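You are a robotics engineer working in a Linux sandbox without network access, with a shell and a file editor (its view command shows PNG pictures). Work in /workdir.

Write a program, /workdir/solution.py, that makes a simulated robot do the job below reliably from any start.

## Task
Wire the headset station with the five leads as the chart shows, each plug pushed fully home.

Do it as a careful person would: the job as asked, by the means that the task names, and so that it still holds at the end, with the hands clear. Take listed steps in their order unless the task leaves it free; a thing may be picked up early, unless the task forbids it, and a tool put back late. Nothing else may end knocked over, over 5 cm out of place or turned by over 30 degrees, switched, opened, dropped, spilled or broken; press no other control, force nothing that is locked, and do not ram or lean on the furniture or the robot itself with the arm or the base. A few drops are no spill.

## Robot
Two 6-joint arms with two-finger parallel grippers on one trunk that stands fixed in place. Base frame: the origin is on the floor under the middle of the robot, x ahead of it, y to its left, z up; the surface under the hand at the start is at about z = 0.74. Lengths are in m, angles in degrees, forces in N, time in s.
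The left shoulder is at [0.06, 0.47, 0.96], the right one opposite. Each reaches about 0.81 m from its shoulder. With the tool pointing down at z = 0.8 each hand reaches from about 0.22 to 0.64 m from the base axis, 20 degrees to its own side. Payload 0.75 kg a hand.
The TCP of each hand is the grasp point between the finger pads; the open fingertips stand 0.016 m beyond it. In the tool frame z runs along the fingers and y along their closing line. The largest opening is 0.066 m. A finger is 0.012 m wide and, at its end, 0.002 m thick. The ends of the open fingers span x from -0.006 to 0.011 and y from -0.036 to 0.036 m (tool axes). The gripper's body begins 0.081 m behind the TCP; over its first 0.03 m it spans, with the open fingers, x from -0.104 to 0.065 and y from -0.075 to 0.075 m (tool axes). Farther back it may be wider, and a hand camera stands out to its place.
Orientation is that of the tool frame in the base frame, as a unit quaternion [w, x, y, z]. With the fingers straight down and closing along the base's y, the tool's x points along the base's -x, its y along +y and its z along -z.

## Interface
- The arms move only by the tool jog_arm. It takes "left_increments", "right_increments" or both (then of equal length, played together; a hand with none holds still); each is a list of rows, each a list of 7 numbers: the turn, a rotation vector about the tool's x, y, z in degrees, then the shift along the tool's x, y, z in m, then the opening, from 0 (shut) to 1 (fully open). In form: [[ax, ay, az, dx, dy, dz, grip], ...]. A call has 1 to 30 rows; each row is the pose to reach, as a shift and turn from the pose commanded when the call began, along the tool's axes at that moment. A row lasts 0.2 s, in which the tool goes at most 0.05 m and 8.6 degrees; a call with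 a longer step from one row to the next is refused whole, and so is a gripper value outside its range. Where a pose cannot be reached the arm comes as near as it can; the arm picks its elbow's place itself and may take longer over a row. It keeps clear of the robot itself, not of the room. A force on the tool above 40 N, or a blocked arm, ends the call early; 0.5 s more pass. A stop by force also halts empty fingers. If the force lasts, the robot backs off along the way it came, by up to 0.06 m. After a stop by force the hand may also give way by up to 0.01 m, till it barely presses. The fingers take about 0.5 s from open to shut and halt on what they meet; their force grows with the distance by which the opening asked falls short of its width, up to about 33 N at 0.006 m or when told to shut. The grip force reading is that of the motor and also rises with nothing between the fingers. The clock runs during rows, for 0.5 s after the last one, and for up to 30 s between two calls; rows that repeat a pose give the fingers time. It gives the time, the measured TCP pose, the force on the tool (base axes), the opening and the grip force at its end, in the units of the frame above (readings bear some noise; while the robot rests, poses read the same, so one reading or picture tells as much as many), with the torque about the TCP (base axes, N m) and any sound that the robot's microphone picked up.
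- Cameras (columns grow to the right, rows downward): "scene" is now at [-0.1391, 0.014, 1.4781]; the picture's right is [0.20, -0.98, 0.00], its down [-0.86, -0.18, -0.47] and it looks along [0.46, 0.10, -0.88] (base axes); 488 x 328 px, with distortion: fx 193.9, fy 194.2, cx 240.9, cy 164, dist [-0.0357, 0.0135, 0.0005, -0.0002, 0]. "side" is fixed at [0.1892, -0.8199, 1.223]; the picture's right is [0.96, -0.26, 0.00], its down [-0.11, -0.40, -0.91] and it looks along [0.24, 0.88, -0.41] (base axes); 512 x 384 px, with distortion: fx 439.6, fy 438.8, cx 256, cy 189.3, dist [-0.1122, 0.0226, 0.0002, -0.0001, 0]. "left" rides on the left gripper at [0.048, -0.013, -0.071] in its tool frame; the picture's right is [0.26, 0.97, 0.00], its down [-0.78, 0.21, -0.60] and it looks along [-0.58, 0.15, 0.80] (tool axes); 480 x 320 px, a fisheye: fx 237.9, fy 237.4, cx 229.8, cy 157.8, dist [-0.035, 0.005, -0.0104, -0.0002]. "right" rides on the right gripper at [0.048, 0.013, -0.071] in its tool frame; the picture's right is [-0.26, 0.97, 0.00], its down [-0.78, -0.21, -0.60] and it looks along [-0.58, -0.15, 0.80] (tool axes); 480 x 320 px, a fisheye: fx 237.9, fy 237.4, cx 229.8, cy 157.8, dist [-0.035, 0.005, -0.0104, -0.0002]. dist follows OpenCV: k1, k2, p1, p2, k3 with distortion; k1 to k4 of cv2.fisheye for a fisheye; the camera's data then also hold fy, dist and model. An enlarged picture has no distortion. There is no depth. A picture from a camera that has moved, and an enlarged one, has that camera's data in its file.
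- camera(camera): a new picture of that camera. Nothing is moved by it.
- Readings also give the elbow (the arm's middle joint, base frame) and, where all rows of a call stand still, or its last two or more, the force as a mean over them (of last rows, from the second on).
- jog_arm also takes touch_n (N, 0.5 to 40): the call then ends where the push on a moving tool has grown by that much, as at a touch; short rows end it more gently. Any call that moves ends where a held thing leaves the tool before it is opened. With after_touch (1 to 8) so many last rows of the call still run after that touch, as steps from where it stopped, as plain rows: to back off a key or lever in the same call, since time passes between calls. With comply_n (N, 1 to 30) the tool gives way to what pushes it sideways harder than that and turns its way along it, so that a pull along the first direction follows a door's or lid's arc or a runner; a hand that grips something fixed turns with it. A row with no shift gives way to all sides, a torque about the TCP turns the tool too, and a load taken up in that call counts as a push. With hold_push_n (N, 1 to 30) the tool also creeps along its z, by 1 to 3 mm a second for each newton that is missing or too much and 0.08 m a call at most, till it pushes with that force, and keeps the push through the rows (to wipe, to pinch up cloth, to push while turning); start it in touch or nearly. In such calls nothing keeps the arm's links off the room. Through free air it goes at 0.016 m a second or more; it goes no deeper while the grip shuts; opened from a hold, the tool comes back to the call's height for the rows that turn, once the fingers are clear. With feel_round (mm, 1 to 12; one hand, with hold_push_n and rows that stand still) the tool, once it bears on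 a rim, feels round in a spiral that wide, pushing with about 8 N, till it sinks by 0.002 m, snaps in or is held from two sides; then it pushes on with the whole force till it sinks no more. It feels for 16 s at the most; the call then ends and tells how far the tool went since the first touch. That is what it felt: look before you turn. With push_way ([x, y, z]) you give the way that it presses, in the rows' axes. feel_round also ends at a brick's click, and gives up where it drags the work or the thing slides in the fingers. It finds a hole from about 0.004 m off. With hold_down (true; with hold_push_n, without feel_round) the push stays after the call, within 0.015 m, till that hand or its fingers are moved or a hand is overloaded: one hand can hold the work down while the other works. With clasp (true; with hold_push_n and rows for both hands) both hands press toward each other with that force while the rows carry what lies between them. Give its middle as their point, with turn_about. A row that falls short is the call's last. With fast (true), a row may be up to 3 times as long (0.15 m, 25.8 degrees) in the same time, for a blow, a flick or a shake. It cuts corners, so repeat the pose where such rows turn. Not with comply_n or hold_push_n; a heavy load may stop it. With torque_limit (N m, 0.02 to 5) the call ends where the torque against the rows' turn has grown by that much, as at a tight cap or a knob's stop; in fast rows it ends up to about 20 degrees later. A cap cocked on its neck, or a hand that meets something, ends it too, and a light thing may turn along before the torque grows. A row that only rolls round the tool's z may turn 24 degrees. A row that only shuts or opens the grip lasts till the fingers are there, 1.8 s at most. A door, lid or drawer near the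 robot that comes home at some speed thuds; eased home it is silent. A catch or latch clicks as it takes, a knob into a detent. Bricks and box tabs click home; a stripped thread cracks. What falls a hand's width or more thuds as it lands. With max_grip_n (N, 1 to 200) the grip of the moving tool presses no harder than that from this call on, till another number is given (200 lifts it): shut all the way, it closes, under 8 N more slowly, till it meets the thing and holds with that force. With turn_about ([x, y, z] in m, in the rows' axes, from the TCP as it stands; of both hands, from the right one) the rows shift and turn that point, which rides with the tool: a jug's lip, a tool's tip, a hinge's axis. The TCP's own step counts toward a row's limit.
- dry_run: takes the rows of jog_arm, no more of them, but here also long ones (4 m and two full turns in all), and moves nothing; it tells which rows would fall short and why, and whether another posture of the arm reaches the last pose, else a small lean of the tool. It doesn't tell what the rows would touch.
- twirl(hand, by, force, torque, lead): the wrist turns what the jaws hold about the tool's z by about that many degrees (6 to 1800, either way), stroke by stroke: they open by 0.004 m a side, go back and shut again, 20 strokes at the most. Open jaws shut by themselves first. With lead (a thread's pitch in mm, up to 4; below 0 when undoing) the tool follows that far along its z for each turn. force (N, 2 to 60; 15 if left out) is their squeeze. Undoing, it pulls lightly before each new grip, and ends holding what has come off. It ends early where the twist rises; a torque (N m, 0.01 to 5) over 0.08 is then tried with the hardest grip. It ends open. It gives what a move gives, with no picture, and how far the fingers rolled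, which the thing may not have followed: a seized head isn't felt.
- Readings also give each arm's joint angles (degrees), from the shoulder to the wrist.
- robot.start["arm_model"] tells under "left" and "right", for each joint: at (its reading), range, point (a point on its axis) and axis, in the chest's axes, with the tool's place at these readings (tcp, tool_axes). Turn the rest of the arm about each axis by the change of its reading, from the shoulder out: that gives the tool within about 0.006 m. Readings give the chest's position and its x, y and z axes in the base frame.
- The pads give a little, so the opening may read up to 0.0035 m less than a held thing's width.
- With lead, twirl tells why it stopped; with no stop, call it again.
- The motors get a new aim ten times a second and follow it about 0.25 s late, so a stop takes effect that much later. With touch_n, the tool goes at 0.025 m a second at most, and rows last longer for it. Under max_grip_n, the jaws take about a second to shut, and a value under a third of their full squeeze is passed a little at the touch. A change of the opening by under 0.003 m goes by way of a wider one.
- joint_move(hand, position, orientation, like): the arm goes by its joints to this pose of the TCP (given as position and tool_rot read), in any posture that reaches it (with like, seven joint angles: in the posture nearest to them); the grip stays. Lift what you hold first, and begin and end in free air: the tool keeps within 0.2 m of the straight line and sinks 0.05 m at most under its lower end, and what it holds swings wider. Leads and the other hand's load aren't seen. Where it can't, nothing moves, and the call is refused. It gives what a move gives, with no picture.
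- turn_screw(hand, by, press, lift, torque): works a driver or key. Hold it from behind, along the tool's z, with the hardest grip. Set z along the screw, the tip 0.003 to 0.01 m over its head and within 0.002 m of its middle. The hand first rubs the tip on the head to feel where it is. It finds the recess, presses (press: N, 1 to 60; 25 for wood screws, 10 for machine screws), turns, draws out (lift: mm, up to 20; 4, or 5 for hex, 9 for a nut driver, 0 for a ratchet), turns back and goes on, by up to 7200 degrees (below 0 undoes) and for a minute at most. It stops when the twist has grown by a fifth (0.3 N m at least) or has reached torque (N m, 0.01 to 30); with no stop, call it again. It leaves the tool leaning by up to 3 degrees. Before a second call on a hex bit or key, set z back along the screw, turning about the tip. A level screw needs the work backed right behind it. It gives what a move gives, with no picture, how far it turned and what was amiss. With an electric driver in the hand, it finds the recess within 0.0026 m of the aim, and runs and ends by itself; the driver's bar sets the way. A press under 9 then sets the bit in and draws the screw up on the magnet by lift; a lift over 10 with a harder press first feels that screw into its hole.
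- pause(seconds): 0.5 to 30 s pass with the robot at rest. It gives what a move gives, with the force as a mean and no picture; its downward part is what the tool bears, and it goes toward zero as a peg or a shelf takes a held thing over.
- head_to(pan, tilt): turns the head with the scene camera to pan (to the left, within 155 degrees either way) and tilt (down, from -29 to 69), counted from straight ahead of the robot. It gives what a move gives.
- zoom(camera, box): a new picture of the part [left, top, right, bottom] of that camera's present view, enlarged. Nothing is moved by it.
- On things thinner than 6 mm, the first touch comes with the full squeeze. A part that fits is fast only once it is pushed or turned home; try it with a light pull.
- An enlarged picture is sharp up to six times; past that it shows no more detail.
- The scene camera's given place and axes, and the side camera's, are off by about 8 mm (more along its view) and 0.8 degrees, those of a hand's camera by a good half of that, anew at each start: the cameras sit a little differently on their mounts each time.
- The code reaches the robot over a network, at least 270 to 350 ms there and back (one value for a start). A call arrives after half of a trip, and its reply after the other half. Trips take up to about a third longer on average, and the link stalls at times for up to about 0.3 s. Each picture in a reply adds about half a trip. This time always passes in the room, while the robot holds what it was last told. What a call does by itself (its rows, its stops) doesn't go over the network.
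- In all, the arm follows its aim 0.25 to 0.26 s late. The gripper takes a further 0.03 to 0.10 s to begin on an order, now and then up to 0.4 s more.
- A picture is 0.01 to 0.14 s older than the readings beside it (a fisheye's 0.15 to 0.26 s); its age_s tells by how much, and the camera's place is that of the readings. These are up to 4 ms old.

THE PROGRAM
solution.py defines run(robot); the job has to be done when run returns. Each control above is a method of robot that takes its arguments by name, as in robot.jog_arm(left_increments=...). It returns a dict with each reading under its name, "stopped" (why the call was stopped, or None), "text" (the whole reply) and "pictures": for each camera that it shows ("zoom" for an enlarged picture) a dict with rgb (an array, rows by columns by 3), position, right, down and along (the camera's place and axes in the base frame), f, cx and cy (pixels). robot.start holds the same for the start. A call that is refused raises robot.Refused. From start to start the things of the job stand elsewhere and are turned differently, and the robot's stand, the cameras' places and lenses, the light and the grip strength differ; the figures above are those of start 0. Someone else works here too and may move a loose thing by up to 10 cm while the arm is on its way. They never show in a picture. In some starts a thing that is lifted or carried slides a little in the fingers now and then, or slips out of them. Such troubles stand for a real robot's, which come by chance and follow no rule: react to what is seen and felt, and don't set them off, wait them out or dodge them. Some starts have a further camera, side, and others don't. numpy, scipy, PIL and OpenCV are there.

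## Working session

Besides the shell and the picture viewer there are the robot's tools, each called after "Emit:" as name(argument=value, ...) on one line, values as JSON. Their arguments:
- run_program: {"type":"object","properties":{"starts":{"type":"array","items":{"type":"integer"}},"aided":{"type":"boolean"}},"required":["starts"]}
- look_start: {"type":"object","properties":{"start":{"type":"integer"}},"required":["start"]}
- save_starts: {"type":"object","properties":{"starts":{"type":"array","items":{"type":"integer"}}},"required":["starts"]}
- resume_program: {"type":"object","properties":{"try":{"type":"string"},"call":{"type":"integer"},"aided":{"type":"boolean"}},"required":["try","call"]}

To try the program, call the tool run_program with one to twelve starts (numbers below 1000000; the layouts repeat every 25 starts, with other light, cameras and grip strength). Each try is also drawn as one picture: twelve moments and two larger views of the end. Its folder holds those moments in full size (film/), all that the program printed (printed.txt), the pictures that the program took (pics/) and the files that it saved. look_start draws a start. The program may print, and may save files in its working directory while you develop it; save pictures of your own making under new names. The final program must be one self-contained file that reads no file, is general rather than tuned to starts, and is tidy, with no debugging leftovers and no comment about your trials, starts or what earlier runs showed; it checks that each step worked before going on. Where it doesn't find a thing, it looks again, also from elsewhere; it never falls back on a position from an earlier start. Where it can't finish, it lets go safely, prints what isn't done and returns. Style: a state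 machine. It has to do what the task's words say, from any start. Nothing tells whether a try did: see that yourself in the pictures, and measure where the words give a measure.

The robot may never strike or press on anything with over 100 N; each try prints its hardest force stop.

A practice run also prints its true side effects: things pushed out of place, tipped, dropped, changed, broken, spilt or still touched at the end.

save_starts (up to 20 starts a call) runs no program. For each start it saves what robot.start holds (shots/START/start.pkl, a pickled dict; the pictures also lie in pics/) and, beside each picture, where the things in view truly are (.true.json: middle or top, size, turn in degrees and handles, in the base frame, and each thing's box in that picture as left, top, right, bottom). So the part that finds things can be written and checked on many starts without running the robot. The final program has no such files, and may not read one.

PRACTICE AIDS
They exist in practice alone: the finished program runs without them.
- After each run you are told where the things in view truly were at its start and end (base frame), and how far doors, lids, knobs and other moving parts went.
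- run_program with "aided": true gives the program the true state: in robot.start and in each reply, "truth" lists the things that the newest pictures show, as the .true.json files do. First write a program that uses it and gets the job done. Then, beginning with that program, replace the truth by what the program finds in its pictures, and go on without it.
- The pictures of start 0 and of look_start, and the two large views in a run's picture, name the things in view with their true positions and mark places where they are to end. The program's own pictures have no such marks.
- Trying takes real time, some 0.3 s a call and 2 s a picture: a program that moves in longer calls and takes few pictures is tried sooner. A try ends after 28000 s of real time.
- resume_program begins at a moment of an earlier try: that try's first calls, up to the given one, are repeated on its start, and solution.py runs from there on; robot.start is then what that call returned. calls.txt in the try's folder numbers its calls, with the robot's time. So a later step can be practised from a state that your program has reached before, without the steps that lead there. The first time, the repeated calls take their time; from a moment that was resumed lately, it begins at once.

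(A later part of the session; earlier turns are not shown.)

View /workdir/tmp/m1.png

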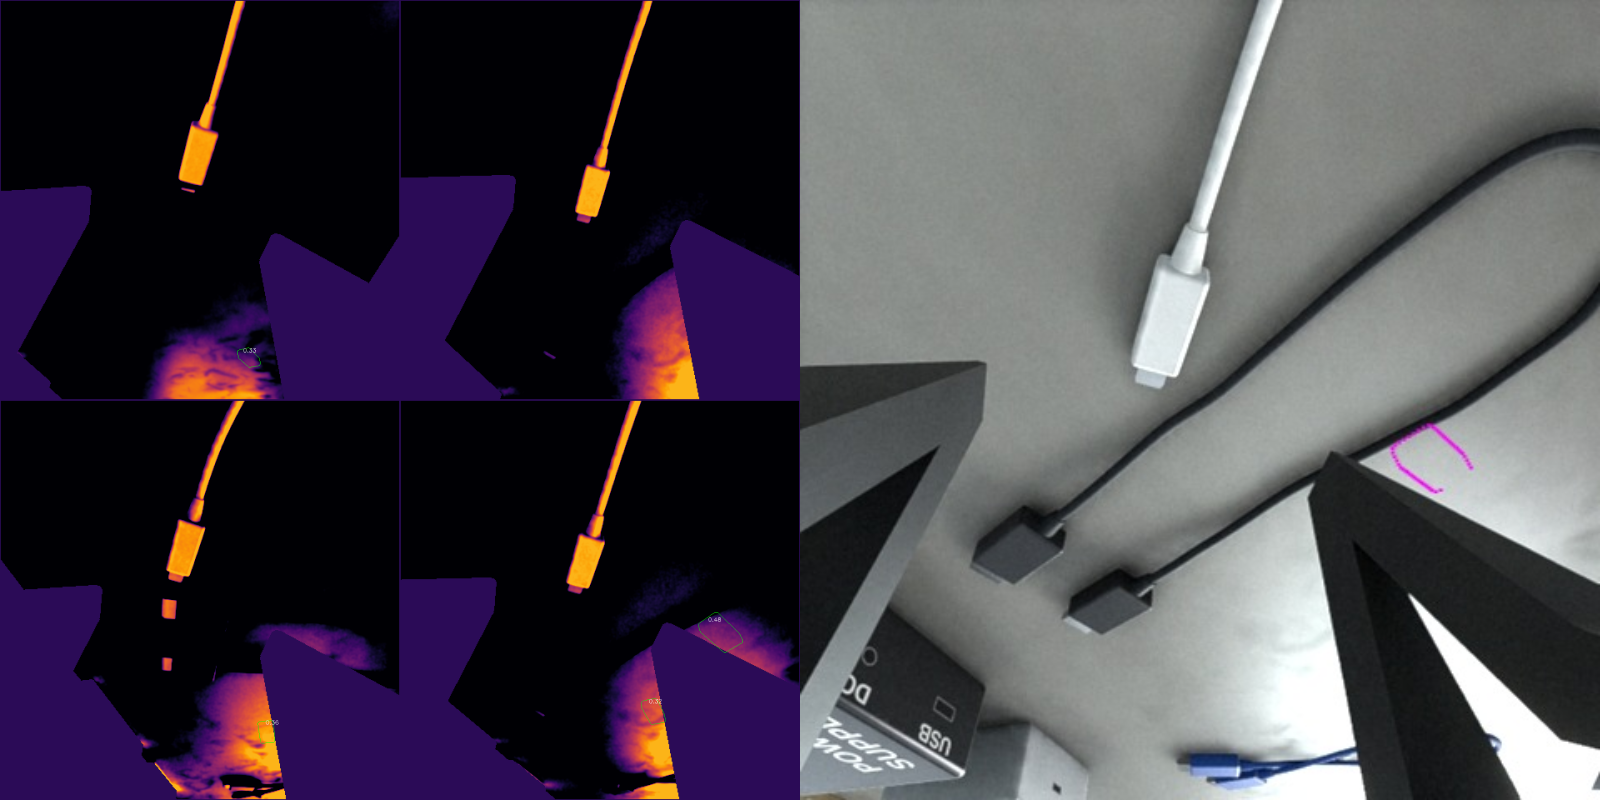

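```bash
cd /workdir && ls && wc -l src/*.py && cat mkexp.sh && cat exp_std.py
```

```text
an1.py
an2.py
dev.py
exp.py
exp_std.py
facecal.py
fingercal.py
glyphs_dev.py
kin_test.py
mkexp.sh
mont.py
pics
plugcal.py
pushes.py
runs
seg.py
shots
silcal.py
solution.py
src
start0
summ.py
tmp
tools.py
xlib.py
xlib2.py
xlib3.py
xlib4.py
xlib5.py
    15 src/00_head.py
    82 src/10_geometry.py
    78 src/15_kinematics.py
   184 src/20_view.py
    19 src/25_glyphs.py
   167 src/30_faces.py
    39 src/35_hand.py
   130 src/40_plugs.py
   110 src/42_station.py
   202 src/45_table.py
   142 src/50_arm.py
    67 src/55_cameras.py
   185 src/60_plan.py
   557 src/70_wiring.py
     2 src/90_run.py
  1979 total
cat src/*.py xlib5.py exp.py > solution.py
def run(robot):
    W=Wiring(begin(robot)); traced(W,W.calibrate,lambda W,n:n=='survey' and sum(W.setbacks.values())>=14)
```

```bash
cd /workdir && cat src/00_head.py src/45_table.py
```

```text
import contextlib
import functools
import itertools
import math
import re
from collections import Counter
from dataclasses import dataclass

import cv2
import numpy as np
from scipy.spatial.transform import Rotation

MM = 0.001
EDGE_NOISE = 2.0      # pixels; generous, as neighbouring edge points err together

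@functools.cache
def plug_probes(plug):
    """Points of a lying plug, from its middle: on its body, along its lead, clear of it, ahead of it."""
    length, width, height = np.array(plug.body) * [0.5, 0.5, 0.5 if not plug.round else 0.2]
    body = np.vstack([box(np.linspace(2.5 - length, length - 2.5, 5), (1.5 - width, 0, width - 1.5), [height - 0.5]),
                      box((7 - length, length - 7), (2 - width, width - 2), [3 - height])])
    lead = np.vstack([box([-length - back], np.array([-1, 0, 1]) * max(back / 9, 1.3), [1]) for back in (6, 10, 14, 19, 25, 31)])
    ahead = box(length + plug.tip[0] + np.array([2, 5, 8, 11]), (-1.3, 0, 1.3), [0])
    beside = np.vstack([box(np.linspace(2 - length, length - 2, 4), [width + 3], (-height, height)),
                        box((-length - 4, -length - 8), [7.5], (-height, height)),
                        box([length + 3.5], [width - 1], (-height, height))])
    clear = np.vstack([beside, beside * [1, -1, 1]])
    return [(points * MM).astype(np.float32) for points in (body, lead, clear, ahead)]


def plug_score(body, lead, clear, ahead):
    """How well the tints at the probes agree with a plug, from 0 to 1; a row for each pose."""
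    level = np.maximum(np.median(body, axis=1, keepdims=True), 1.0)

    def share(values, gain):
        return np.minimum(gain * values / level, 1).mean(axis=1)

    lead, ahead = (values.reshape(len(values), -1, 3).max(axis=2) for values in (lead, ahead))
    sides = [share(side, 1) for side in np.split(clear.reshape(len(clear), -1, 2).min(axis=2), 2, axis=1)]
    crowded = 0.75 * np.minimum(*sides) + 0.25 * np.maximum(*sides)
    return share(body, 1.4) ** 2 * (0.4 + 0.6 * share(lead, 1.6)) - crowded - 0.15 * share(ahead, 1.6)


class Tabletop:
    """What a view shows of the table: for each colour of lead, how surely each pixel has it."""

    def __init__(self, view, station, nearest):
        """Nearest: the least x at which the view shows the table."""
        self.view, self.station = view, station
        places = view.on_level(TABLE)
        solids = [apply(inverse(view.pose), solid) for solid in station.solids()]
        hidden = view.hidden | view.covered([solid for solid in solids if solid[:, 2].min() > 0.01], 2)
        self.seen = (hidden == 0) & (places[..., 0] > nearest) & station.faces(places)
        self.seen[[0, -1]] = self.seen[:, [0, -1]] = False
        self.gap = station.gap(places).astype(np.float32)
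        self.scale = view.f / np.linalg.norm(view.on_level(TABLE, np.array([view.width, view.height]) / 2) - view.pose[:3, 3])
        red, green, blue = np.moveaxis(self.contrast(), -1, 0)
        light, chroma = (red + green + blue) / 3, np.maximum(np.abs(red - green), np.abs(blue - green))

        def above(value, low, high, most=1.0):
            return np.clip((value - low) / (high - low), 0, most)

        self.tints = {"blue": above(blue - red, 0.3, 0.6, 1.5),
                      "red": above(red - green, 0.3, 0.6, 1.5),
                      "yellow": above(green - blue, 0.35, 0.7, 1.5) * above(green - red, -0.6, -0.4),
                      "white": above(light, 0.08, 0.24, 2.5) * above(-chroma, -0.3, -0.15),
                      "black": above(-light, 0.25, 0.55, 4.0) * above(-chroma, -0.4, -0.25)}
        self.anything = (np.max(list(self.tints.values()), axis=0).clip(0, 1) * self.seen).astype(np.float32)

    def contrast(self):
        """The logarithm of each pixel's colour less that of the table, which darkens toward the devices."""
        logs, known = np.log(self.view.smooth + 6), self.seen[::4, ::4]
        if known.sum() < 20:
            return 0 * logs
        u, v = np.meshgrid(np.linspace(-0.5, 0.5, self.view.width), np.linspace(-0.5, 0.5, self.view.height))
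        terms = np.stack([1 + 0 * u, u, v, u * u, u * v, v * v, np.exp(-self.gap / 0.012), np.exp(-self.gap / 0.04)], axis=-1)
        rows, values = terms[::4, ::4][known], logs[::4, ::4][known]
        usual = np.vstack([np.median(values, axis=0), np.zeros((5, 3)), np.full((2, 3), -0.15)])
        shading, firmness = usual, np.diag([0, 1, 1, 3, 3, 3, 1, 1])
        for tolerance in (0.3, 0.2, 0.15, 0.1, 0.1):
            weight = 1 / (1 + (np.linalg.norm(values - rows @ shading, axis=1, keepdims=True) / tolerance) ** 2) ** 2
            shading = np.linalg.solve(rows.T @ (rows * weight) + firmness, rows.T @ (values * weight) + firmness @ usual)
        return (logs - terms @ shading).astype(np.float32)

    def clutter(self, points, apart_from=None):
        """For each row of points of the base frame, the share behind which a lead or plug shows."""
        anything = self.anything
        if apart_from is not None:
            own = [apply(inverse(self.view.pose) @ apart_from.pose, solid) for solid in plug_with_lead(apart_from.shape)]
            anything = anything * (1 - self.view.covered(own, max(0.6 * MM * self.view.f / own[0][0, 2], 1)))
        return sample(anything, self.view.pixels_of(points)).mean(axis=1)

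    def shows(self, points):
        return self.view.visible(self.view.pixels_of(points), ~self.seen)

    def tint(self, colour):
        return np.where(self.seen, self.tints[colour], 0.45).astype(np.float32)

    def strands(self, colour):
        """The tint of what is as thin as a lead."""
        size = round(10 * MM * self.scale) | 1
        return cv2.morphologyEx(self.tint(colour), cv2.MORPH_TOPHAT, np.ones((size, size))) * self.seen

    def seeds(self, colour):
        """Places where something of a colour lies that is thicker than a lead."""
        view = self.view
        thick = cv2.distanceTransform((self.tint(colour) > 0.5).astype(np.uint8), cv2.DIST_L2, 3)
        v, u = np.nonzero((thick >= 0.9 * cv2.dilate(thick, np.ones((3, 3)))) & (thick > 1))
        places = view.on_level(TABLE + 6 * MM, np.stack([u, v], axis=1))
        radii = thick[v, u] * apply(inverse(view.pose), places)[:, 2] / view.f
        merit = np.where(radii > 3 * MM, np.minimum(radii, 10 * MM) + np.minimum(self.gap[v, u], 0.03) / 5, 0)
        seeds = []
        while len(seeds) < 14 and merit.any():
            seeds.append(places[merit.argmax()])
            merit[np.linalg.norm(places - seeds[-1], axis=1) < 13 * MM] = 0
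        return seeds

    def plugs(self, colour, shape):
        """The likely plugs of a colour and shape that lie on the table, best first."""
        tint, found = self.tint(colour), []
        in_the_open, strands = tint * np.clip(self.gap / 0.015 - 0.5, 0, 1), self.strands(colour)
        shifts = box(range(-14, 15, 2), range(-14, 15, 2), [shape.body[2] / 2 - 6]) * MM
        turns = turn("z", np.arange(0, 360, 6))
        for seed in self.seeds(colour):
            values = []
            for probes, image in zip(plug_probes(shape), (tint, strands, in_the_open, strands)):
                pixels = self.view.pixels_of((seed + shifts)[:, None, None] + (turns @ probes.T).transpose(0, 2, 1))
                values.append(sample(image, pixels.reshape(-1, len(probes), 2)))
            behind = (seed + shifts[:, None] - 0.035 * turns[:, :, 0]).reshape(-1, 3)
            score = plug_score(*values) + np.tile(0.03 * (turns[:, 0, 0] - 1), len(shifts)) - 0.18 * shape.tipped
            score -= 0.5 * np.clip(1 - self.station.gap(behind) / 0.04, 0, 1)
            for _ in range(2):
                shift, way = divmod(int(score.argmax()), len(turns))
                middle = pose(seed + shifts[shift], turns[way])
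                found.append(Lying(shape, middle @ ahead(shape.body[0] / 2), float(score.max())))
                score[np.repeat(np.linalg.norm(shifts - shifts[shift], axis=1) < 11 * MM, len(turns))] = 0
        return distinct([lying for lying in found if lying.score > 0.3])

    def stretches(self, colour):
        """Pieces of a lead that run toward the devices; those score best that have nothing beside them."""
        strands = self.strands(colour).clip(0, 1)
        v, u = np.nonzero(strands > 0.8)
        if len(u) == 0:
            return []
        places = self.view.on_level(TABLE + 3 * MM, np.stack([u, v], axis=1)[::len(u) // 1500 + 1])
        poses = pose(places[:, None], turn("z", np.arange(-60, 61, 8))).reshape(-1, 4, 4)
        along = np.arange(-12, 13, 3)
        scores = sample(strands, self.view.pixels_of(apply(poses, box(along, (-1, 0, 1), [0]) * MM))).mean(axis=1)
        scores -= 2 * self.clutter(apply(poses, box(along, (-12, -9, -6, 6, 9, 12), [0]) * MM))
        found = []
        while scores.max() > 0.3:
            middle = poses[scores.argmax()]
            found.append(Lying(STRETCH, middle @ ahead(STRETCH.body[0] / 2), float(scores.max())))
            scores[np.linalg.norm((poses - middle)[:, :3, 3], axis=1) < 10 * MM] = 0
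        return found

    def fitted(self, tint, guess, scale=0.0, change=pose()):
        """A plug fitted by its edges from a guess that is changed about its middle and shifted along the line of sight."""
        view, shape, half = self.view, guess.shape, ahead(guess.shape.body[0] / 2)
        start = inverse(view.pose) @ guess.pose @ inverse(half) @ change
        start = pose(scale * start[:3, 3]) @ start @ half
        fit = fit_plug(view, shape, start, start, spread(15, [4, 5, 15]))
        rim = outline(view, fit.pose, plug_solids(shape)[0], view.hidden, 0)
        if fit.count < 30 or len(rim.points) < 20:
            return Lying(shape, guess.pose, 0.0)
        inside, outside = (sample(tint, view.project(apply(fit.pose, rim.points + rim.across * step * MM))[None]).mean()
                           for step in (-1.5, 2))
        middle = view.pose @ fit.pose @ inverse(half)
        lead, tip = (sample(tint, view.pixels_of(apply(middle, points)).reshape(-1, 3, 2)).max(axis=1).mean()
                     for points in plug_probes(shape)[1::2])
        pitch, roll = np.degrees(np.arcsin(middle[2, :2])) * [-1, 1]
        height = (middle[2, 3] - TABLE) / MM - shape.body[2] / 2
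        odd = 0.04 * shape.tipped + 0.003 * math.hypot(pitch, roll * (not shape.round)) + 0.04 * max(abs(height - 2) - 10, 0)
        level = pose(middle[:3, 3], turn("zy", heading(middle), pitch if abs(pitch) > 7 else 0))
        return Lying(shape, level @ half, fit.share * min(0.5 + 0.7 * inside, 1) - 0.2 * outside - 0.1 * (1 - lead + tip) - odd)

    def measure(self, colour, guesses, rank):
        """The plug that ranks best of those that lie about as guessed; its score tells how well edges and colour agree."""
        tint = self.tint(colour).clip(0, 1)
        tried = [(max((self.fitted(tint, guess, scale) for scale in (-0.07, 0, 0.06)), key=rank), guess) for guess in guesses]
        tried.sort(key=lambda pair: -rank(pair[0]) - pair[1].score / 2)
        fits = [fit for fit, _ in tried]
        changes = [pose(rotation=turn("z", 180))]
        if max(fit.score for fit in fits) < 0.75:
            changes += [ahead(slide) for slide in (-18, -12, -6, 6, 12, 18)]
            changes += [pose(rotation=turn("xy", *lean)) for lean in ((-22, 0), (22, 0), (0, -14), (0, 14))]
        for (fit, guess), change, scale in itertools.product(tried[:3], changes, (-0.04, 0.03)):
            fits.append(self.fitted(tint, fit if fit.score > 0.65 else guess, scale, change))
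        best = max(fits, key=rank)
        return max([best, self.fitted(tint, best)], key=rank)


def distinct(found):
    """Lying plugs, best first, without those that overlap a better one."""
    best = []
    for lying in sorted(found, key=lambda lying: -lying.score):
        if not any(other.overlaps(lying) for other in best):
            best.append(lying)
    return best


def find_link_unit(view):
    """The middle of the blue case in a wide view of the table, or None."""
    places = view.on_level(TABLE + SOCKET_HEIGHT)
    near = (np.abs(places[..., 0] - 0.57) < 0.17) & (np.abs(places[..., 1]) < 0.45)
    logs = np.log(view.smooth + 6)
    blue = logs[..., 2] - logs[..., 0]
    mask = cv2.morphologyEx(((blue > np.median(blue[near]) + 0.35) & near).astype(np.uint8), cv2.MORPH_CLOSE, np.ones((3, 3)))
    contours, _ = cv2.findContours(cv2.morphologyEx(mask, cv2.MORPH_OPEN, np.ones((3, 3))), cv2.RETR_EXTERNAL, cv2.CHAIN_APPROX_SIMPLE)
    if not contours:
        return None
    moments = cv2.moments(cv2.convexHull(max(contours, key=cv2.contourArea)))
    if moments["m00"] < 0.006 * view.f ** 2:
        return None
    return view.on_level(TABLE + SOCKET_HEIGHT, np.array([moments["m10"], moments["m01"]]) / moments["m00"])
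```

```bash
cd /workdir && cat src/70_wiring.py
```

```text
# ---------------------------------------------------------------------------------------------
# The job, as a state machine: each state returns the next one
# ---------------------------------------------------------------------------------------------

COLOURS = ("white", "yellow", "black", "red", "blue")
CRUISE = 0.86             # height of an empty hand's TCP on its way
CARRY = 0.812             # the same with a plug
PATIENCE = 12             # setbacks before a socket is given up
MOST_FAULTS = 6           # refused calls and the like, before the job is given up
NUDGES = ((0, 0), (0, 1.2), (1.6, 0), (0, -1.6), (-1.6, 0))     # outward and up, in mm, push after push
FORCES = (8, 13, 18, 23, 28)      # N, one after the other till the plug snaps home
LOOSE_GAP = 2.2           # mm between a plug's body and the front from which it is not fully home


def parking(side):
    return aim([0.25, 0.45 * SIDE[side], 1.0], 0, 10)


class Wiring:
    def __init__(self, robot):
        self.robot = robot
        self.hands = {side: Hand(robot, side) for side in SIDE}
        self.head = self.station = self.planner = None
        self.setbacks = Counter()                 # for each socket
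        self.relays = Counter()                   # for each socket: how often its plug was put down on the way
        self.evictions = Counter()                # and how often it has made way for another lead
        self.misses = Counter()                   # and how often in a row it could not be found or taken
        self.begun = set()                        # colours
        self.mirages = []                         # plugs that a hand has looked for in vain
        self.unchecked = set()                    # filled sockets that are yet to be looked at
        self.socket = self.lying = self.plan = None
        self.make_way = ()                        # the leads whose loops the plug is to be put clear of
        self.held = None                          # the pose of the plug in the tool frame
        self.sighted = None                       # which hand has last measured which socket
        self.changes = self.pushes = 0            # of plan, and with the plug now held
        self.faults = 0

    def run(self):
        state = self.calibrate
        while state is not None and self.faults < MOST_FAULTS + 2:
            try:
                state = state()
            except (self.robot.Refused, ValueError, cv2.error) as fault:
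                print(f"Fault in state {state.__name__}: {fault}")
                self.faults += 1
                state = self.recover
        for socket in CHART:
            if self.station is None or socket not in self.station.filled:
                print(f"Not done: {socket}.")

    # ----- helpers

    @property
    def hand(self):
        return self.hands[self.plan.hold.side]

    def park(self, *sides):
        for side in sides:
            hand = self.hands[side]
            if distance(hand.pose, parking(side)) > 0.03:
                hand.travel(parking(side), CRUISE, 0.045)

    def use(self, side):
        """One hand, with the other out of its way."""
        self.park(*(other for other in SIDE if other != side))
        return self.hands[side]

    def setback(self, what):
        self.setbacks[self.socket] += 1
        print(f"{self.socket}: {what}")

    def miss(self, what):
        self.setback(what)
        self.misses[self.socket] += 1

    def open_sockets(self, colour=None):
        return [socket for socket in CHART if socket not in self.station.filled and socket.device in self.station.found
                and self.setbacks[socket] < PATIENCE and colour in (None, socket.colour)]

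    def loose_plugs(self, colour):
        """For the open sockets of one lead, the plugs that the latest views of the table show for them."""
        ends = self.open_sockets(colour)
        seen = {plug: distinct([lying for table in self.planner.tables for shape in plug.shapes() for lying in table.plugs(colour, shape)
                                if all(lying.apart(mirage) > 12 * MM for mirage in self.mirages)])[:4]
                for plug in {socket.plug for socket in ends}}
        pairings = [{socket: lying for socket, lying in zip(ends, choice) if lying}
                    for choice in itertools.product(*(seen[socket.plug] + [None] for socket in ends))]
        best = max((pairing for pairing in pairings if len(distinct(pairing.values())) == len(pairing)),
                   key=lambda pairing: sum(lying.score for lying in pairing.values()))
        return dict(zip(best, sorted(best.values(), key=lambda lying: -lying.middle[1]))) if len(seen) == 1 else best

    def make_plan(self, socket, lying, picks, make_way, keep=None):
        """The best plan for a plug that lies there, or None. A plan to keep wins where it is nearly as good."""
        plans = self.planner.plans(socket, lying, picks, make_way)
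        for plan in plans:
            kept = keep is not None and (plan.hold.side, plan.spot is None) == (keep.hold.side, keep.spot is None)
            plan.cost += (plan.spot is not None) * (0.6 + self.relays[socket]) - 0.5 * kept
        return min(plans, key=lambda plan: plan.cost, default=None)

    def see_front(self, hand, device, port, sure, size):
        """Looks at a port and measures the front it is in. Returns the view and the fit, None if there is none."""
        front = self.station.fronts[device]
        view = hand.look(apply(front, [0, port.y * MM, 0.004]), size)
        seated = [inverse(view.pose) @ self.station.home(socket) for socket in self.station.filled if socket.device == device]
        with view.hiding([apply(home, box(*envelope(HDMI).T)) for home in seated], view.f / 60):
            fit = fit_face(view, device, port, inverse(view.pose) @ front, sure)
        if fit is not None:
            at_port = [0, port.y * MM, 0]
            self.station.shift(device, apply(hand.set_square(fit, front), at_port) - apply(front, at_port))
            view.pose = hand.pose @ hand.mount
        return view, fit

    def see_lying(self, shapes, size, within):
        """Measures the plug near where it is thought to lie. Returns what the view shows of the table, or None."""
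        colour, thought = self.socket.colour, self.lying
        table = Tabletop(self.hand.look(thought.middle, size), self.station, 0.2)

        def rank(lying):
            return lying.score - 5 * lying.apart(thought)

        guesses = [thought] if len(shapes) == 1 else []
        for shape in shapes:
            guesses += sorted((lying for lying in table.plugs(colour, shape) if lying.apart(thought) < within), key=rank)[-3:]
        found = table.measure(colour, guesses, rank) if guesses else None
        if found is None or found.score < 0.5:
            return None
        self.lying = found
        return table

    def see_socket(self):
        """Measures the socket past the plug in the fingers. Returns the view."""
        socket, hand = self.socket, self.hand
        view = hand.look(apply(hand.pose @ self.held, [-0.004, 0, 0]), 170)
        with view.hiding([apply(inverse(hand.mount) @ self.held, solid) for solid in plug_solids(socket.plug)], view.f / 70):
            place = fit_port(view, socket.device, socket.port, inverse(view.pose) @ self.station.fronts[socket.device])
        if place is not None:
            self.station.shift(socket.device, apply(view.pose, place) - self.station.home(socket)[:3, 3])
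        return view

    def tip(self):
        """The end of the held plug, in mm: into the socket, to its left, and above it."""
        return apply(inverse(self.station.home(self.socket)) @ self.hand.pose @ self.held, [self.socket.plug.tip[0] * MM, 0, 0]) / MM

    def workable(self, held):
        """The plug's pose in the fingers, swivelled by as little as the arm needs to bring it home; or None."""
        socket, end = self.socket, ahead(self.socket.plug.tip[0])
        for pitch in (0, -2, 2, -4, 4):
            option = held @ end @ pose(rotation=turn("y", pitch)) @ inverse(end)
            tool = self.station.home(socket) @ ahead(1) @ inverse(option)
            if self.planner.pose_cost(self.hand.side, tool, socket.plug.body[1] + 10, socket) < math.inf:
                return option
        return None

    def draw_back(self, depth):
        """Takes the held plug straight back, till its end is no deeper than that."""
        excess = self.tip()[0] - depth
        if excess > 2:
            self.hand.move(pose(-excess * MM * self.station.home(self.socket)[:3, 0]) @ self.hand.pose, 0.004, False)

    def tool_for(self, depth, left=0.0, above=0.0):
        """The tool's pose that puts the end of the held plug there."""
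        return self.station.home(self.socket) @ pose(np.array([depth - self.socket.plug.tip[0], left, above]) * MM) @ inverse(self.held)

    def let_go(self):
        """Opens the fingers a little and lifts them clear."""
        hand = self.hand
        hand.grip(max(hand.opening, hand.width + 9 * MM))
        hand.move(up(22) @ hand.pose @ up(-12), 0.008, False)
        self.held = None

    def fumble(self, what):
        """A grasp has failed: another hold is to be preferred there."""
        self.miss(what)
        self.planner.failed.append((self.lying, self.plan.hold))
        self.let_go()
        return self.survey

    # ----- states

    def calibrate(self):
        """Each hand finds out where its camera sits, from a view of its fingers against the table."""
        for side, hand in self.hands.items():
            hand.opening = FULL_OPENING
            hand.swing_to(parking(side))
            for x, y in ((0.31, 0.42), (0.36, 0.47), (0.33, 0.3)):
                hand.travel(aim([x, y * SIDE[side], 0.84], 0, -5), CRUISE)
                view = hand.look(hand.pose[:3, 3], 300)
                view.hidden[:] = 0
                mount = fit_mount(view, hand.mount, hand.width)
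                if mount is not None:
                    hand.mount = mount
                    break
            self.park(side)
        return self.find_devices

    def find_devices(self):
        """The head finds the row; the hands measure each front in it."""
        for pan, tilt in ((0, 48), (0, 42), (12, 52), (-12, 52)):
            self.head = Head(self.robot, pan, tilt)
            middle = find_link_unit(self.head.wide)
            if middle is not None:
                break
        else:
            return self.finish
        self.station = Station(middle)
        self.planner = Planner(self.station)
        link, row = DEVICES["link unit"], list(DEVICES.values())
        for device in [row[index] for index in ((2, 1, 0, 3, 4) if middle[1] > 0 else (2, 3, 4, 1, 0))] * 2:
            port = device.ports[len(device.ports) // 2]
            for shift in ((0, 0, 0), (-0.02, 0.03, 0.01), (-0.02, -0.03, 0.01), (-0.04, 0, 0.03)):
                if device not in self.station.found:
                    side, tool = self.planner.viewpoint(apply(self.station.fronts[device], [-0.01, port.y * MM, 0.01]) + shift)
                    hand = self.use(side)
                    hand.travel(tool, CRUISE)
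                    self.see_front(hand, device, port, False, 250)
        if link in self.station.found:
            self.station.straighten()
            self.head.align(middle, apply(self.station.fronts[link], case(link).mean(axis=0)))
        return self.survey

    def survey(self):
        """With both hands out of the picture, the head looks over the table."""
        popped = any("pop" in hand.heard for hand in self.hands.values())
        for hand in self.hands.values():
            hand.heard.clear()
        if popped:
            self.unchecked |= self.station.filled
        if popped or not self.open_sockets():
            return self.inspect
        self.park(*SIDE)
        y = self.station.fronts[DEVICES["link unit"]][1, 3]
        self.planner.tables = [Tabletop(self.head.look([0.41, y + shift, TABLE], 0.62), self.station, 0.275) for shift in (0.24, -0.24)]
        return self.choose

    def choose(self):
        """Picks the next plug: one of the lead whose turn it is, or one that this lead's loop would cover."""
        colours = [colour for colour in COLOURS if self.open_sockets(colour)]
        loose = {socket: lying for colour in colours for socket, lying in self.loose_plugs(colour).items()}
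        order = self.planner.lead_order(colours, loose)
        first = min(order, key=lambda colour: (sum(self.setbacks[socket] for socket in self.open_sockets(colour)) // 5,
                                               colour not in self.begun))
        in_the_way = {socket: (first, *order[:order.index(socket.colour)]) for socket, lying in loose.items()
                      if socket.colour != first and lying.score > 0.5 and self.planner.covering(first, lying.middle) > 0.4
                      and self.evictions[socket] < 3 and self.setbacks[socket] < 5}
        wanted = in_the_way or dict.fromkeys(self.open_sockets(first), ())
        plans = {socket: self.make_plan(socket, loose[socket], self.planner.picks(loose[socket], self.planner.tables), make_way)
                 for socket, make_way in wanted.items() if socket in loose}

        def trouble(socket):
            plan, other = plans.get(socket), loose.get(partner(socket))
            if plan is None:
                return math.inf
            goal = plan.spot if wanted[socket] else self.station.home(socket)
            crosses = other is not None and (other.middle - loose[socket].middle)[1] * (goal[1, 3] - other.middle[1]) > 0
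            return min(plan.cost, 1 + plan.cost / 3) + 2 * crosses + 0.7 * self.setbacks[socket]

        socket = self.socket = min(wanted, key=trouble)
        self.lying, self.plan, self.make_way, self.changes = loose.get(socket), plans.get(socket), wanted[socket], 0
        if self.misses[socket] >= (1 if self.plan is None else 3):
            return self.tug
        return self.search if self.plan is None else self.sight_socket

    def tug(self):
        """A plug that can't be had is drawn into the open by its lead."""
        self.setback("the plug is to be drawn out by its lead")
        self.misses[self.socket] = 0
        found = self.planner.tugging(self.socket, self.lying)
        if found is None:
            return self.choose
        thought, hold = found
        hand, self.plan = self.use(hold.side), Plan(0, hold, None)
        self.planner.failed.append(found)
        hand.opening = 0.05
        for height, size in ((70, 240), (27, 170)):
            hand.travel(up(height) @ thought.pose @ hold.tool(STRETCH), CRUISE if height > 50 else 0)
            seen = Tabletop(hand.look(thought.middle, size), self.station, 0.2).stretches(self.socket.colour)
            if not seen:
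                return self.survey
            thought = max(seen, key=lambda stretch: stretch.score - 30 * stretch.apart(thought))
        hand.opening = 0.018
        hand.move(up(10) @ thought.pose @ hold.tool(STRETCH), 0.006)
        hand.move(up(-5) @ thought.pose @ hold.tool(STRETCH), 0.003, False)
        hand.grip(0, 5)
        if 0.8 * MM < hand.width < 7 * MM:
            raised = up(5) @ hand.pose
            hand.follow(line(hand.pose, raised, 0.003) + line(raised, pose(-0.07 * thought.pose[:3, 0]) @ raised, 0.008), False)
            self.mirages = []
        self.let_go()
        return self.survey

    def search(self):
        """No plug is in sight, or none can be taken: the hands look over the table from above."""
        self.miss("no plug to be had in the views so far")
        if self.setbacks[self.socket] % 2 == 0:
            self.mirages = []
        middle = self.station.fronts[DEVICES["link unit"]][1, 3]
        self.planner.tables = []
        for y in middle + np.arange(0.39, -0.4, -0.13):
            hand = self.use("left" if y > 0 else "right")
            hand.opening = FULL_OPENING
            hand.travel(aim([0.33 + 0.04 * (self.setbacks[self.socket] % 3), y, 0.92], 0, 0), CRUISE)
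            self.planner.tables.append(Tabletop(hand.look([0.37, y, TABLE], 290), self.station, 0.2))
        return self.choose if self.open_sockets() else self.inspect

    def sight_socket(self):
        """The open hand measures the socket from the posture in which it will bring the plug."""
        socket, hold = self.socket, self.plan.hold
        hand = self.use(hold.side)
        if self.plan.spot is not None or self.sighted == (hold.side, socket):
            return self.sight_plug
        hand.opening = 0.05
        for shift in ((-0.035, 0, 0.022), (-0.05, 0, 0.04)):
            hand.travel(pose(shift) @ self.station.home(socket) @ hold.tool(socket.plug), CRUISE)
            if any(self.see_front(hand, socket.device, socket.port, sure, 200)[1] for sure in (True, False)):
                self.sighted = (hold.side, socket)
                return self.sight_plug
        self.setback("the socket can't be made out")
        return self.survey

    def sight_plug(self):
        """From above the plug the hand measures how it lies, and the plan is made again for that."""
        hand, before = self.hand, (self.socket, self.plan.hold.side, self.plan.spot is None)
        steepness = (12, 0, 21)[self.setbacks[self.socket] % 3]
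        tools = {tilt: up(70) @ levelled(self.lying.pose) @ Hold(hand.side, tilt, 0.55).tool(self.lying.shape) for tilt in TILTS}
        hand.opening = 0.06
        hand.travel(tools[min(tools, key=lambda tilt: self.planner.pose_cost(hand.side, tools[tilt], 60) + abs(tilt - steepness) / 20)], CRUISE)
        sockets = {shape: socket for socket in self.open_sockets(self.socket.colour) + [self.socket] for shape in socket.plug.shapes()}
        table = self.see_lying(list(sockets), 240, 0.12)
        if table is None:
            self.mirages.append(self.lying)
            self.miss("no such plug where it seemed to lie")
            return self.survey
        self.socket = sockets[self.lying.shape]
        plan = self.make_plan(self.socket, self.lying, self.planner.picks(self.lying, [table]), self.make_way, self.plan)
        if plan is None:
            self.miss("the plug can't be reached")
            return self.survey
        self.plan = plan
        if before == (self.socket, plan.hold.side, plan.spot is None) or plan.hold.side == hand.side and plan.spot is not None:
            return self.grasp
        self.changes += 1
        if self.changes < 3:
            return self.sight_socket
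        self.miss("no plan holds from one look to the next")
        return self.survey

    def grasp(self):
        """A last look from close above; then the fingers go down on both sides of the plug and shut."""
        shape, hand, hold = self.lying.shape, self.hand, self.plan.hold
        hand.opening = (shape.body[1] + 26) * MM
        above = up(27) @ levelled(self.lying.pose) @ Hold(hold.side, hold.tilt, max(hold.back, 0.55)).tool(shape)
        if distance(hand.pose, above) > 0.08 or np.abs(backward(hold.side, above) - hand.joints).max() > 35:
            hand.travel(above, CRUISE)
        else:
            hand.move(above, 0.012)
        table = self.see_lying([shape], 170, 0.02)
        if table is None:
            return self.fumble("the plug is no longer to be seen")
        (right, _), (left, _) = finger_gaps(table, self.lying, hold.back)
        hand.opening = (right + left) * MM
        goal = self.lying.pose @ pose([0, (left - right) / 2 * MM, 0]) @ hold.tool(shape)
        hand.follow(line(hand.pose, up(16) @ goal, 0.006) + line(up(16) @ goal, up(11) @ goal, 0.003))
        for _ in range(2):
            hand.move(goal, 0.004, False)
            if (hand.pose - goal)[2, 3] < 1.2 * MM:
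                break
        if (hand.pose - goal)[2, 3] > 7 * MM:
            return self.fumble("the fingers don't get down beside the plug")
        held = squared(inverse(hand.pose) @ self.lying.pose)
        hand.grip(0, 5)
        width = hand.width / MM + 1
        felt = min(self.socket.plug.shapes(), key=lambda shape: abs(shape.body[1] - width)) if hold.back < 1 else shape
        if not (abs(felt.body[1] - width) < 1.3 if hold.back < 1 else 3 < width < 10):
            return self.fumble("the fingers have not shut on the plug alone")
        if felt != shape:
            self.lying.shape = felt
            self.plan = self.make_plan(self.socket, self.lying, {hold: 0}, self.make_way) or self.plan
        if not self.make_way:
            self.begun.add(self.socket.colour)
        self.held, self.pushes, self.misses[self.socket] = held, 0, 0
        return self.lift

    def lift(self):
        """Draws the plug back from under what may lie on it and from the devices, and raises it."""
        hand = self.hand
        raised = up(5) @ hand.pose
        drawn = pose(-0.03 * levelled(raised @ self.held)[:3, 0]) @ raised
        if self.planner.pose_cost(hand.side, drawn, 20) == math.inf:
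            drawn = raised
        in_lane = up(12) @ pose([min(self.station.lane() - (drawn @ self.held)[0, 3], 0), 0, 0]) @ drawn
        hand.follow(line(hand.pose, raised, 0.003) + line(raised, drawn, 0.008) + line(drawn, in_lane, 0.01), False)
        return self.carry if self.plan.spot is None else self.put_down

    def put_down(self):
        """Carries the plug to its spot on the table and lets it go there."""
        hand, tool = self.hand, self.plan.spot @ self.plan.hold.tool(self.lying.shape)
        hand.travel(up(12) @ tool, CARRY, 0.022)
        hand.move(up(1.5) @ tool, 0.003, False)
        self.let_go()
        (self.evictions if self.make_way else self.relays)[self.socket] += 1
        self.setbacks[self.socket] += self.relays[self.socket] > 2
        self.mirages = []
        return self.survey

    def carry(self):
        """Brings the plug before its socket."""
        self.hand.travel(self.tool_for(-40, 0, 4), CARRY, 0.022)
        return self.align

    def align(self):
        """The camera measures the plug in the fingers from a little way off, and the socket from closer."""
        socket, hand = self.socket, self.hand
        self.draw_back(-36)
        hand.settle()
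        hand.move(self.tool_for(-24), 0.004)
        if abs(hand.width / MM + 1 - socket.plug.body[1]) > 2.5:
            self.setback("the plug has slipped in the fingers")
            if hand.width > 2 * MM:
                return self.give_back
            self.let_go()
            return self.survey
        view = self.see_socket()
        with view.hiding([apply(inverse(view.pose) @ self.station.home(socket), port_marks(socket.port))], 2):
            fit = fit_held(view, socket.plug, inverse(hand.mount), self.held)
        held = self.workable(self.held if fit is None else hand.mount @ fit.pose)
        if held is None or fit is None and self.pushes > 0:
            self.setback("the plug has swivelled in the fingers")
            return self.give_back
        self.held = held
        marks = apply(self.station.fronts[socket.device], face_edges(socket.device).points)

        def in_sight(left):
            return view.visible(view.project(apply(inverse(self.tool_for(-11, left) @ hand.mount), marks))).sum()

        hand.move(self.tool_for(-11, max((0, 4, -4, 8, -8), key=lambda left: min(in_sight(left), 90))), 0.003)
        self.see_socket()
        return self.push

    def push(self):
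        """Enters the tip lightly; if it goes in, pushes on till the plug snaps home."""
        hand, length = self.hand, self.socket.plug.tip[0]
        outward, above = NUDGES[self.pushes]
        offset = np.array([(outward + 1.6 * math.sin(math.radians(hand.joints[0]))) * SIDE[hand.side], above + 1.2])
        self.pushes += 1
        for left_over in (2, 1, 0):
            hand.move(self.tool_for(-2, *offset), 0.003)
            if not left_over or np.linalg.norm(self.tip()[1:] - offset) < 1:
                break
            hand.move(self.tool_for(-13, *offset), 0.004)
        depths, heard = [], len(hand.heard)

        def latched():
            return hand.heard[heard:][-1:] == ["snap"]

        for depth in (4.5, 7):
            hand.move(self.tool_for(depth, *offset), 0.002, False)
            depths.append(self.tip()[0])
        if depths[1] > 2.5 or depths[1] - depths[0] > 0.8:
            entry = self.tip()[1:]
            for newtons in FORCES:
                drift = self.tip()[1:] - entry
                if not latched() and not hand.adrift and np.linalg.norm(drift) < 4:
                    hand.press(self.tool_for(length, *(entry - drift)), self.station.home(self.socket), newtons)
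        if latched():
            return self.release
        if self.pushes < len(NUDGES):
            return self.align
        self.setback("the plug doesn't go in")
        self.planner.refused.append((self.socket, self.plan.hold))
        return self.give_back

    def give_back(self):
        """The plug is put down, to be taken anew."""
        socket, hand, planner = self.socket, self.hand, self.planner
        self.draw_back(-45)
        self.lying, self.sighted = Lying(socket.plug, hand.pose @ self.held, 1.0), None
        spots, costs = planner.spots(socket, self.lying)
        plan = planner.relay(socket.plug, {self.plan.hold: 0}, spots, costs + planner.onward(socket, spots, planner.seatings(socket)))
        self.plan = plan or Plan(0, self.plan.hold, spots[costs.argmin()])
        return self.put_down

    def release(self):
        """Eases the push and lets the seated plug go."""
        self.hand.follow([ahead(1) @ self.hand.pose], False)
        self.let_go()
        self.station.filled.add(self.socket)
        self.unchecked.add(self.socket)
        self.mirages = []
        return self.survey

    def inspect(self):
        """Looks, at one socket after the other, whether the plug's body lies against the front."""
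        if not self.unchecked:
            return self.survey if self.open_sockets() else self.finish
        socket = self.socket = max(self.unchecked, key=lambda socket: self.station.home(socket)[1, 3])
        self.unchecked.remove(socket)
        gaps, bare = [], 0
        for shift in ((0, 0, 0), (-0.01, 0.02, 0.005), (-0.01, -0.02, 0.005), (-0.02, 0, 0.01)):
            side, tool = self.planner.viewpoint(apply(self.station.home(socket), [0.005, 0, -0.008]) + shift)
            hand = self.use(side)
            hand.opening = 0.06
            hand.travel(tool, CRUISE - 0.03)
            view, face = self.see_front(hand, socket.device, socket.port, True, 190)
            if face is None:
                continue
            gap = seated_gap(view, socket.plug, face.pose @ pose([0, socket.port.y * MM, 0]))
            if gap is not None and gap < LOOSE_GAP:
                return self.inspect
            if face.share > 0.8:
                gaps += [] if gap is None else [gap]
                bare += gap is None
        if len(gaps) >= max(bare, 2):
            self.lying = Lying(socket.plug, self.station.home(socket) @ ahead(-np.median(gaps)), 1.0)
            return self.take_out
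        if bare >= 3:
            self.setback("the plug is not in its socket")
            self.station.filled.remove(socket)
        return self.inspect

    def take_out(self):
        """Grips a plug that is not fully home, to draw it out and push it in anew."""
        socket, seatings = self.socket, self.planner.seatings(self.socket)
        self.setback("the plug is not fully home")
        if self.setbacks[socket] >= PATIENCE or not seatings:
            self.station.filled.remove(socket)
            return self.inspect
        self.plan = Plan(0, min(seatings, key=lambda hold: seatings[hold] + hold.cost), None)
        hand, tool = self.use(self.plan.hold.side), self.plan.hold.tool(socket.plug)
        in_socket = inverse(self.station.home(socket)) @ self.lying.pose
        hand.opening = 0.05
        hand.travel(pose([-0.02, 0, 0.035]) @ self.lying.pose @ tool, CRUISE)
        self.see_front(hand, socket.device, socket.port, True, 200)
        placed = self.station.home(socket) @ in_socket
        hand.opening = (socket.plug.body[1] + 12) * MM
        hand.follow(line(hand.pose, up(20) @ placed @ tool, 0.008) + line(up(20) @ placed @ tool, placed @ tool, 0.004), False)
        self.held, self.pushes, self.make_way = squared(inverse(hand.pose) @ placed), 0, ()
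        hand.grip(0, 5)
        self.station.filled.remove(socket)
        return self.align

    def recover(self):
        """After a fault, what is held is set down where it is, and the work is taken up afresh."""
        if self.held is not None:
            self.draw_back(-45)
            lowest = apply(self.hand.pose @ self.held, box(*envelope(self.socket.plug).T))[:, 2].min()
            self.hand.move(pose([0, 0, TABLE + 2 * MM - lowest]) @ self.hand.pose, 0.004, False)
            self.let_go()
        if self.faults >= MOST_FAULTS:
            return self.finish
        return self.survey if self.station is not None and self.station.found else self.calibrate

    def finish(self):
        """Takes the hands clear."""
        self.park(*SIDE)
        return None
```

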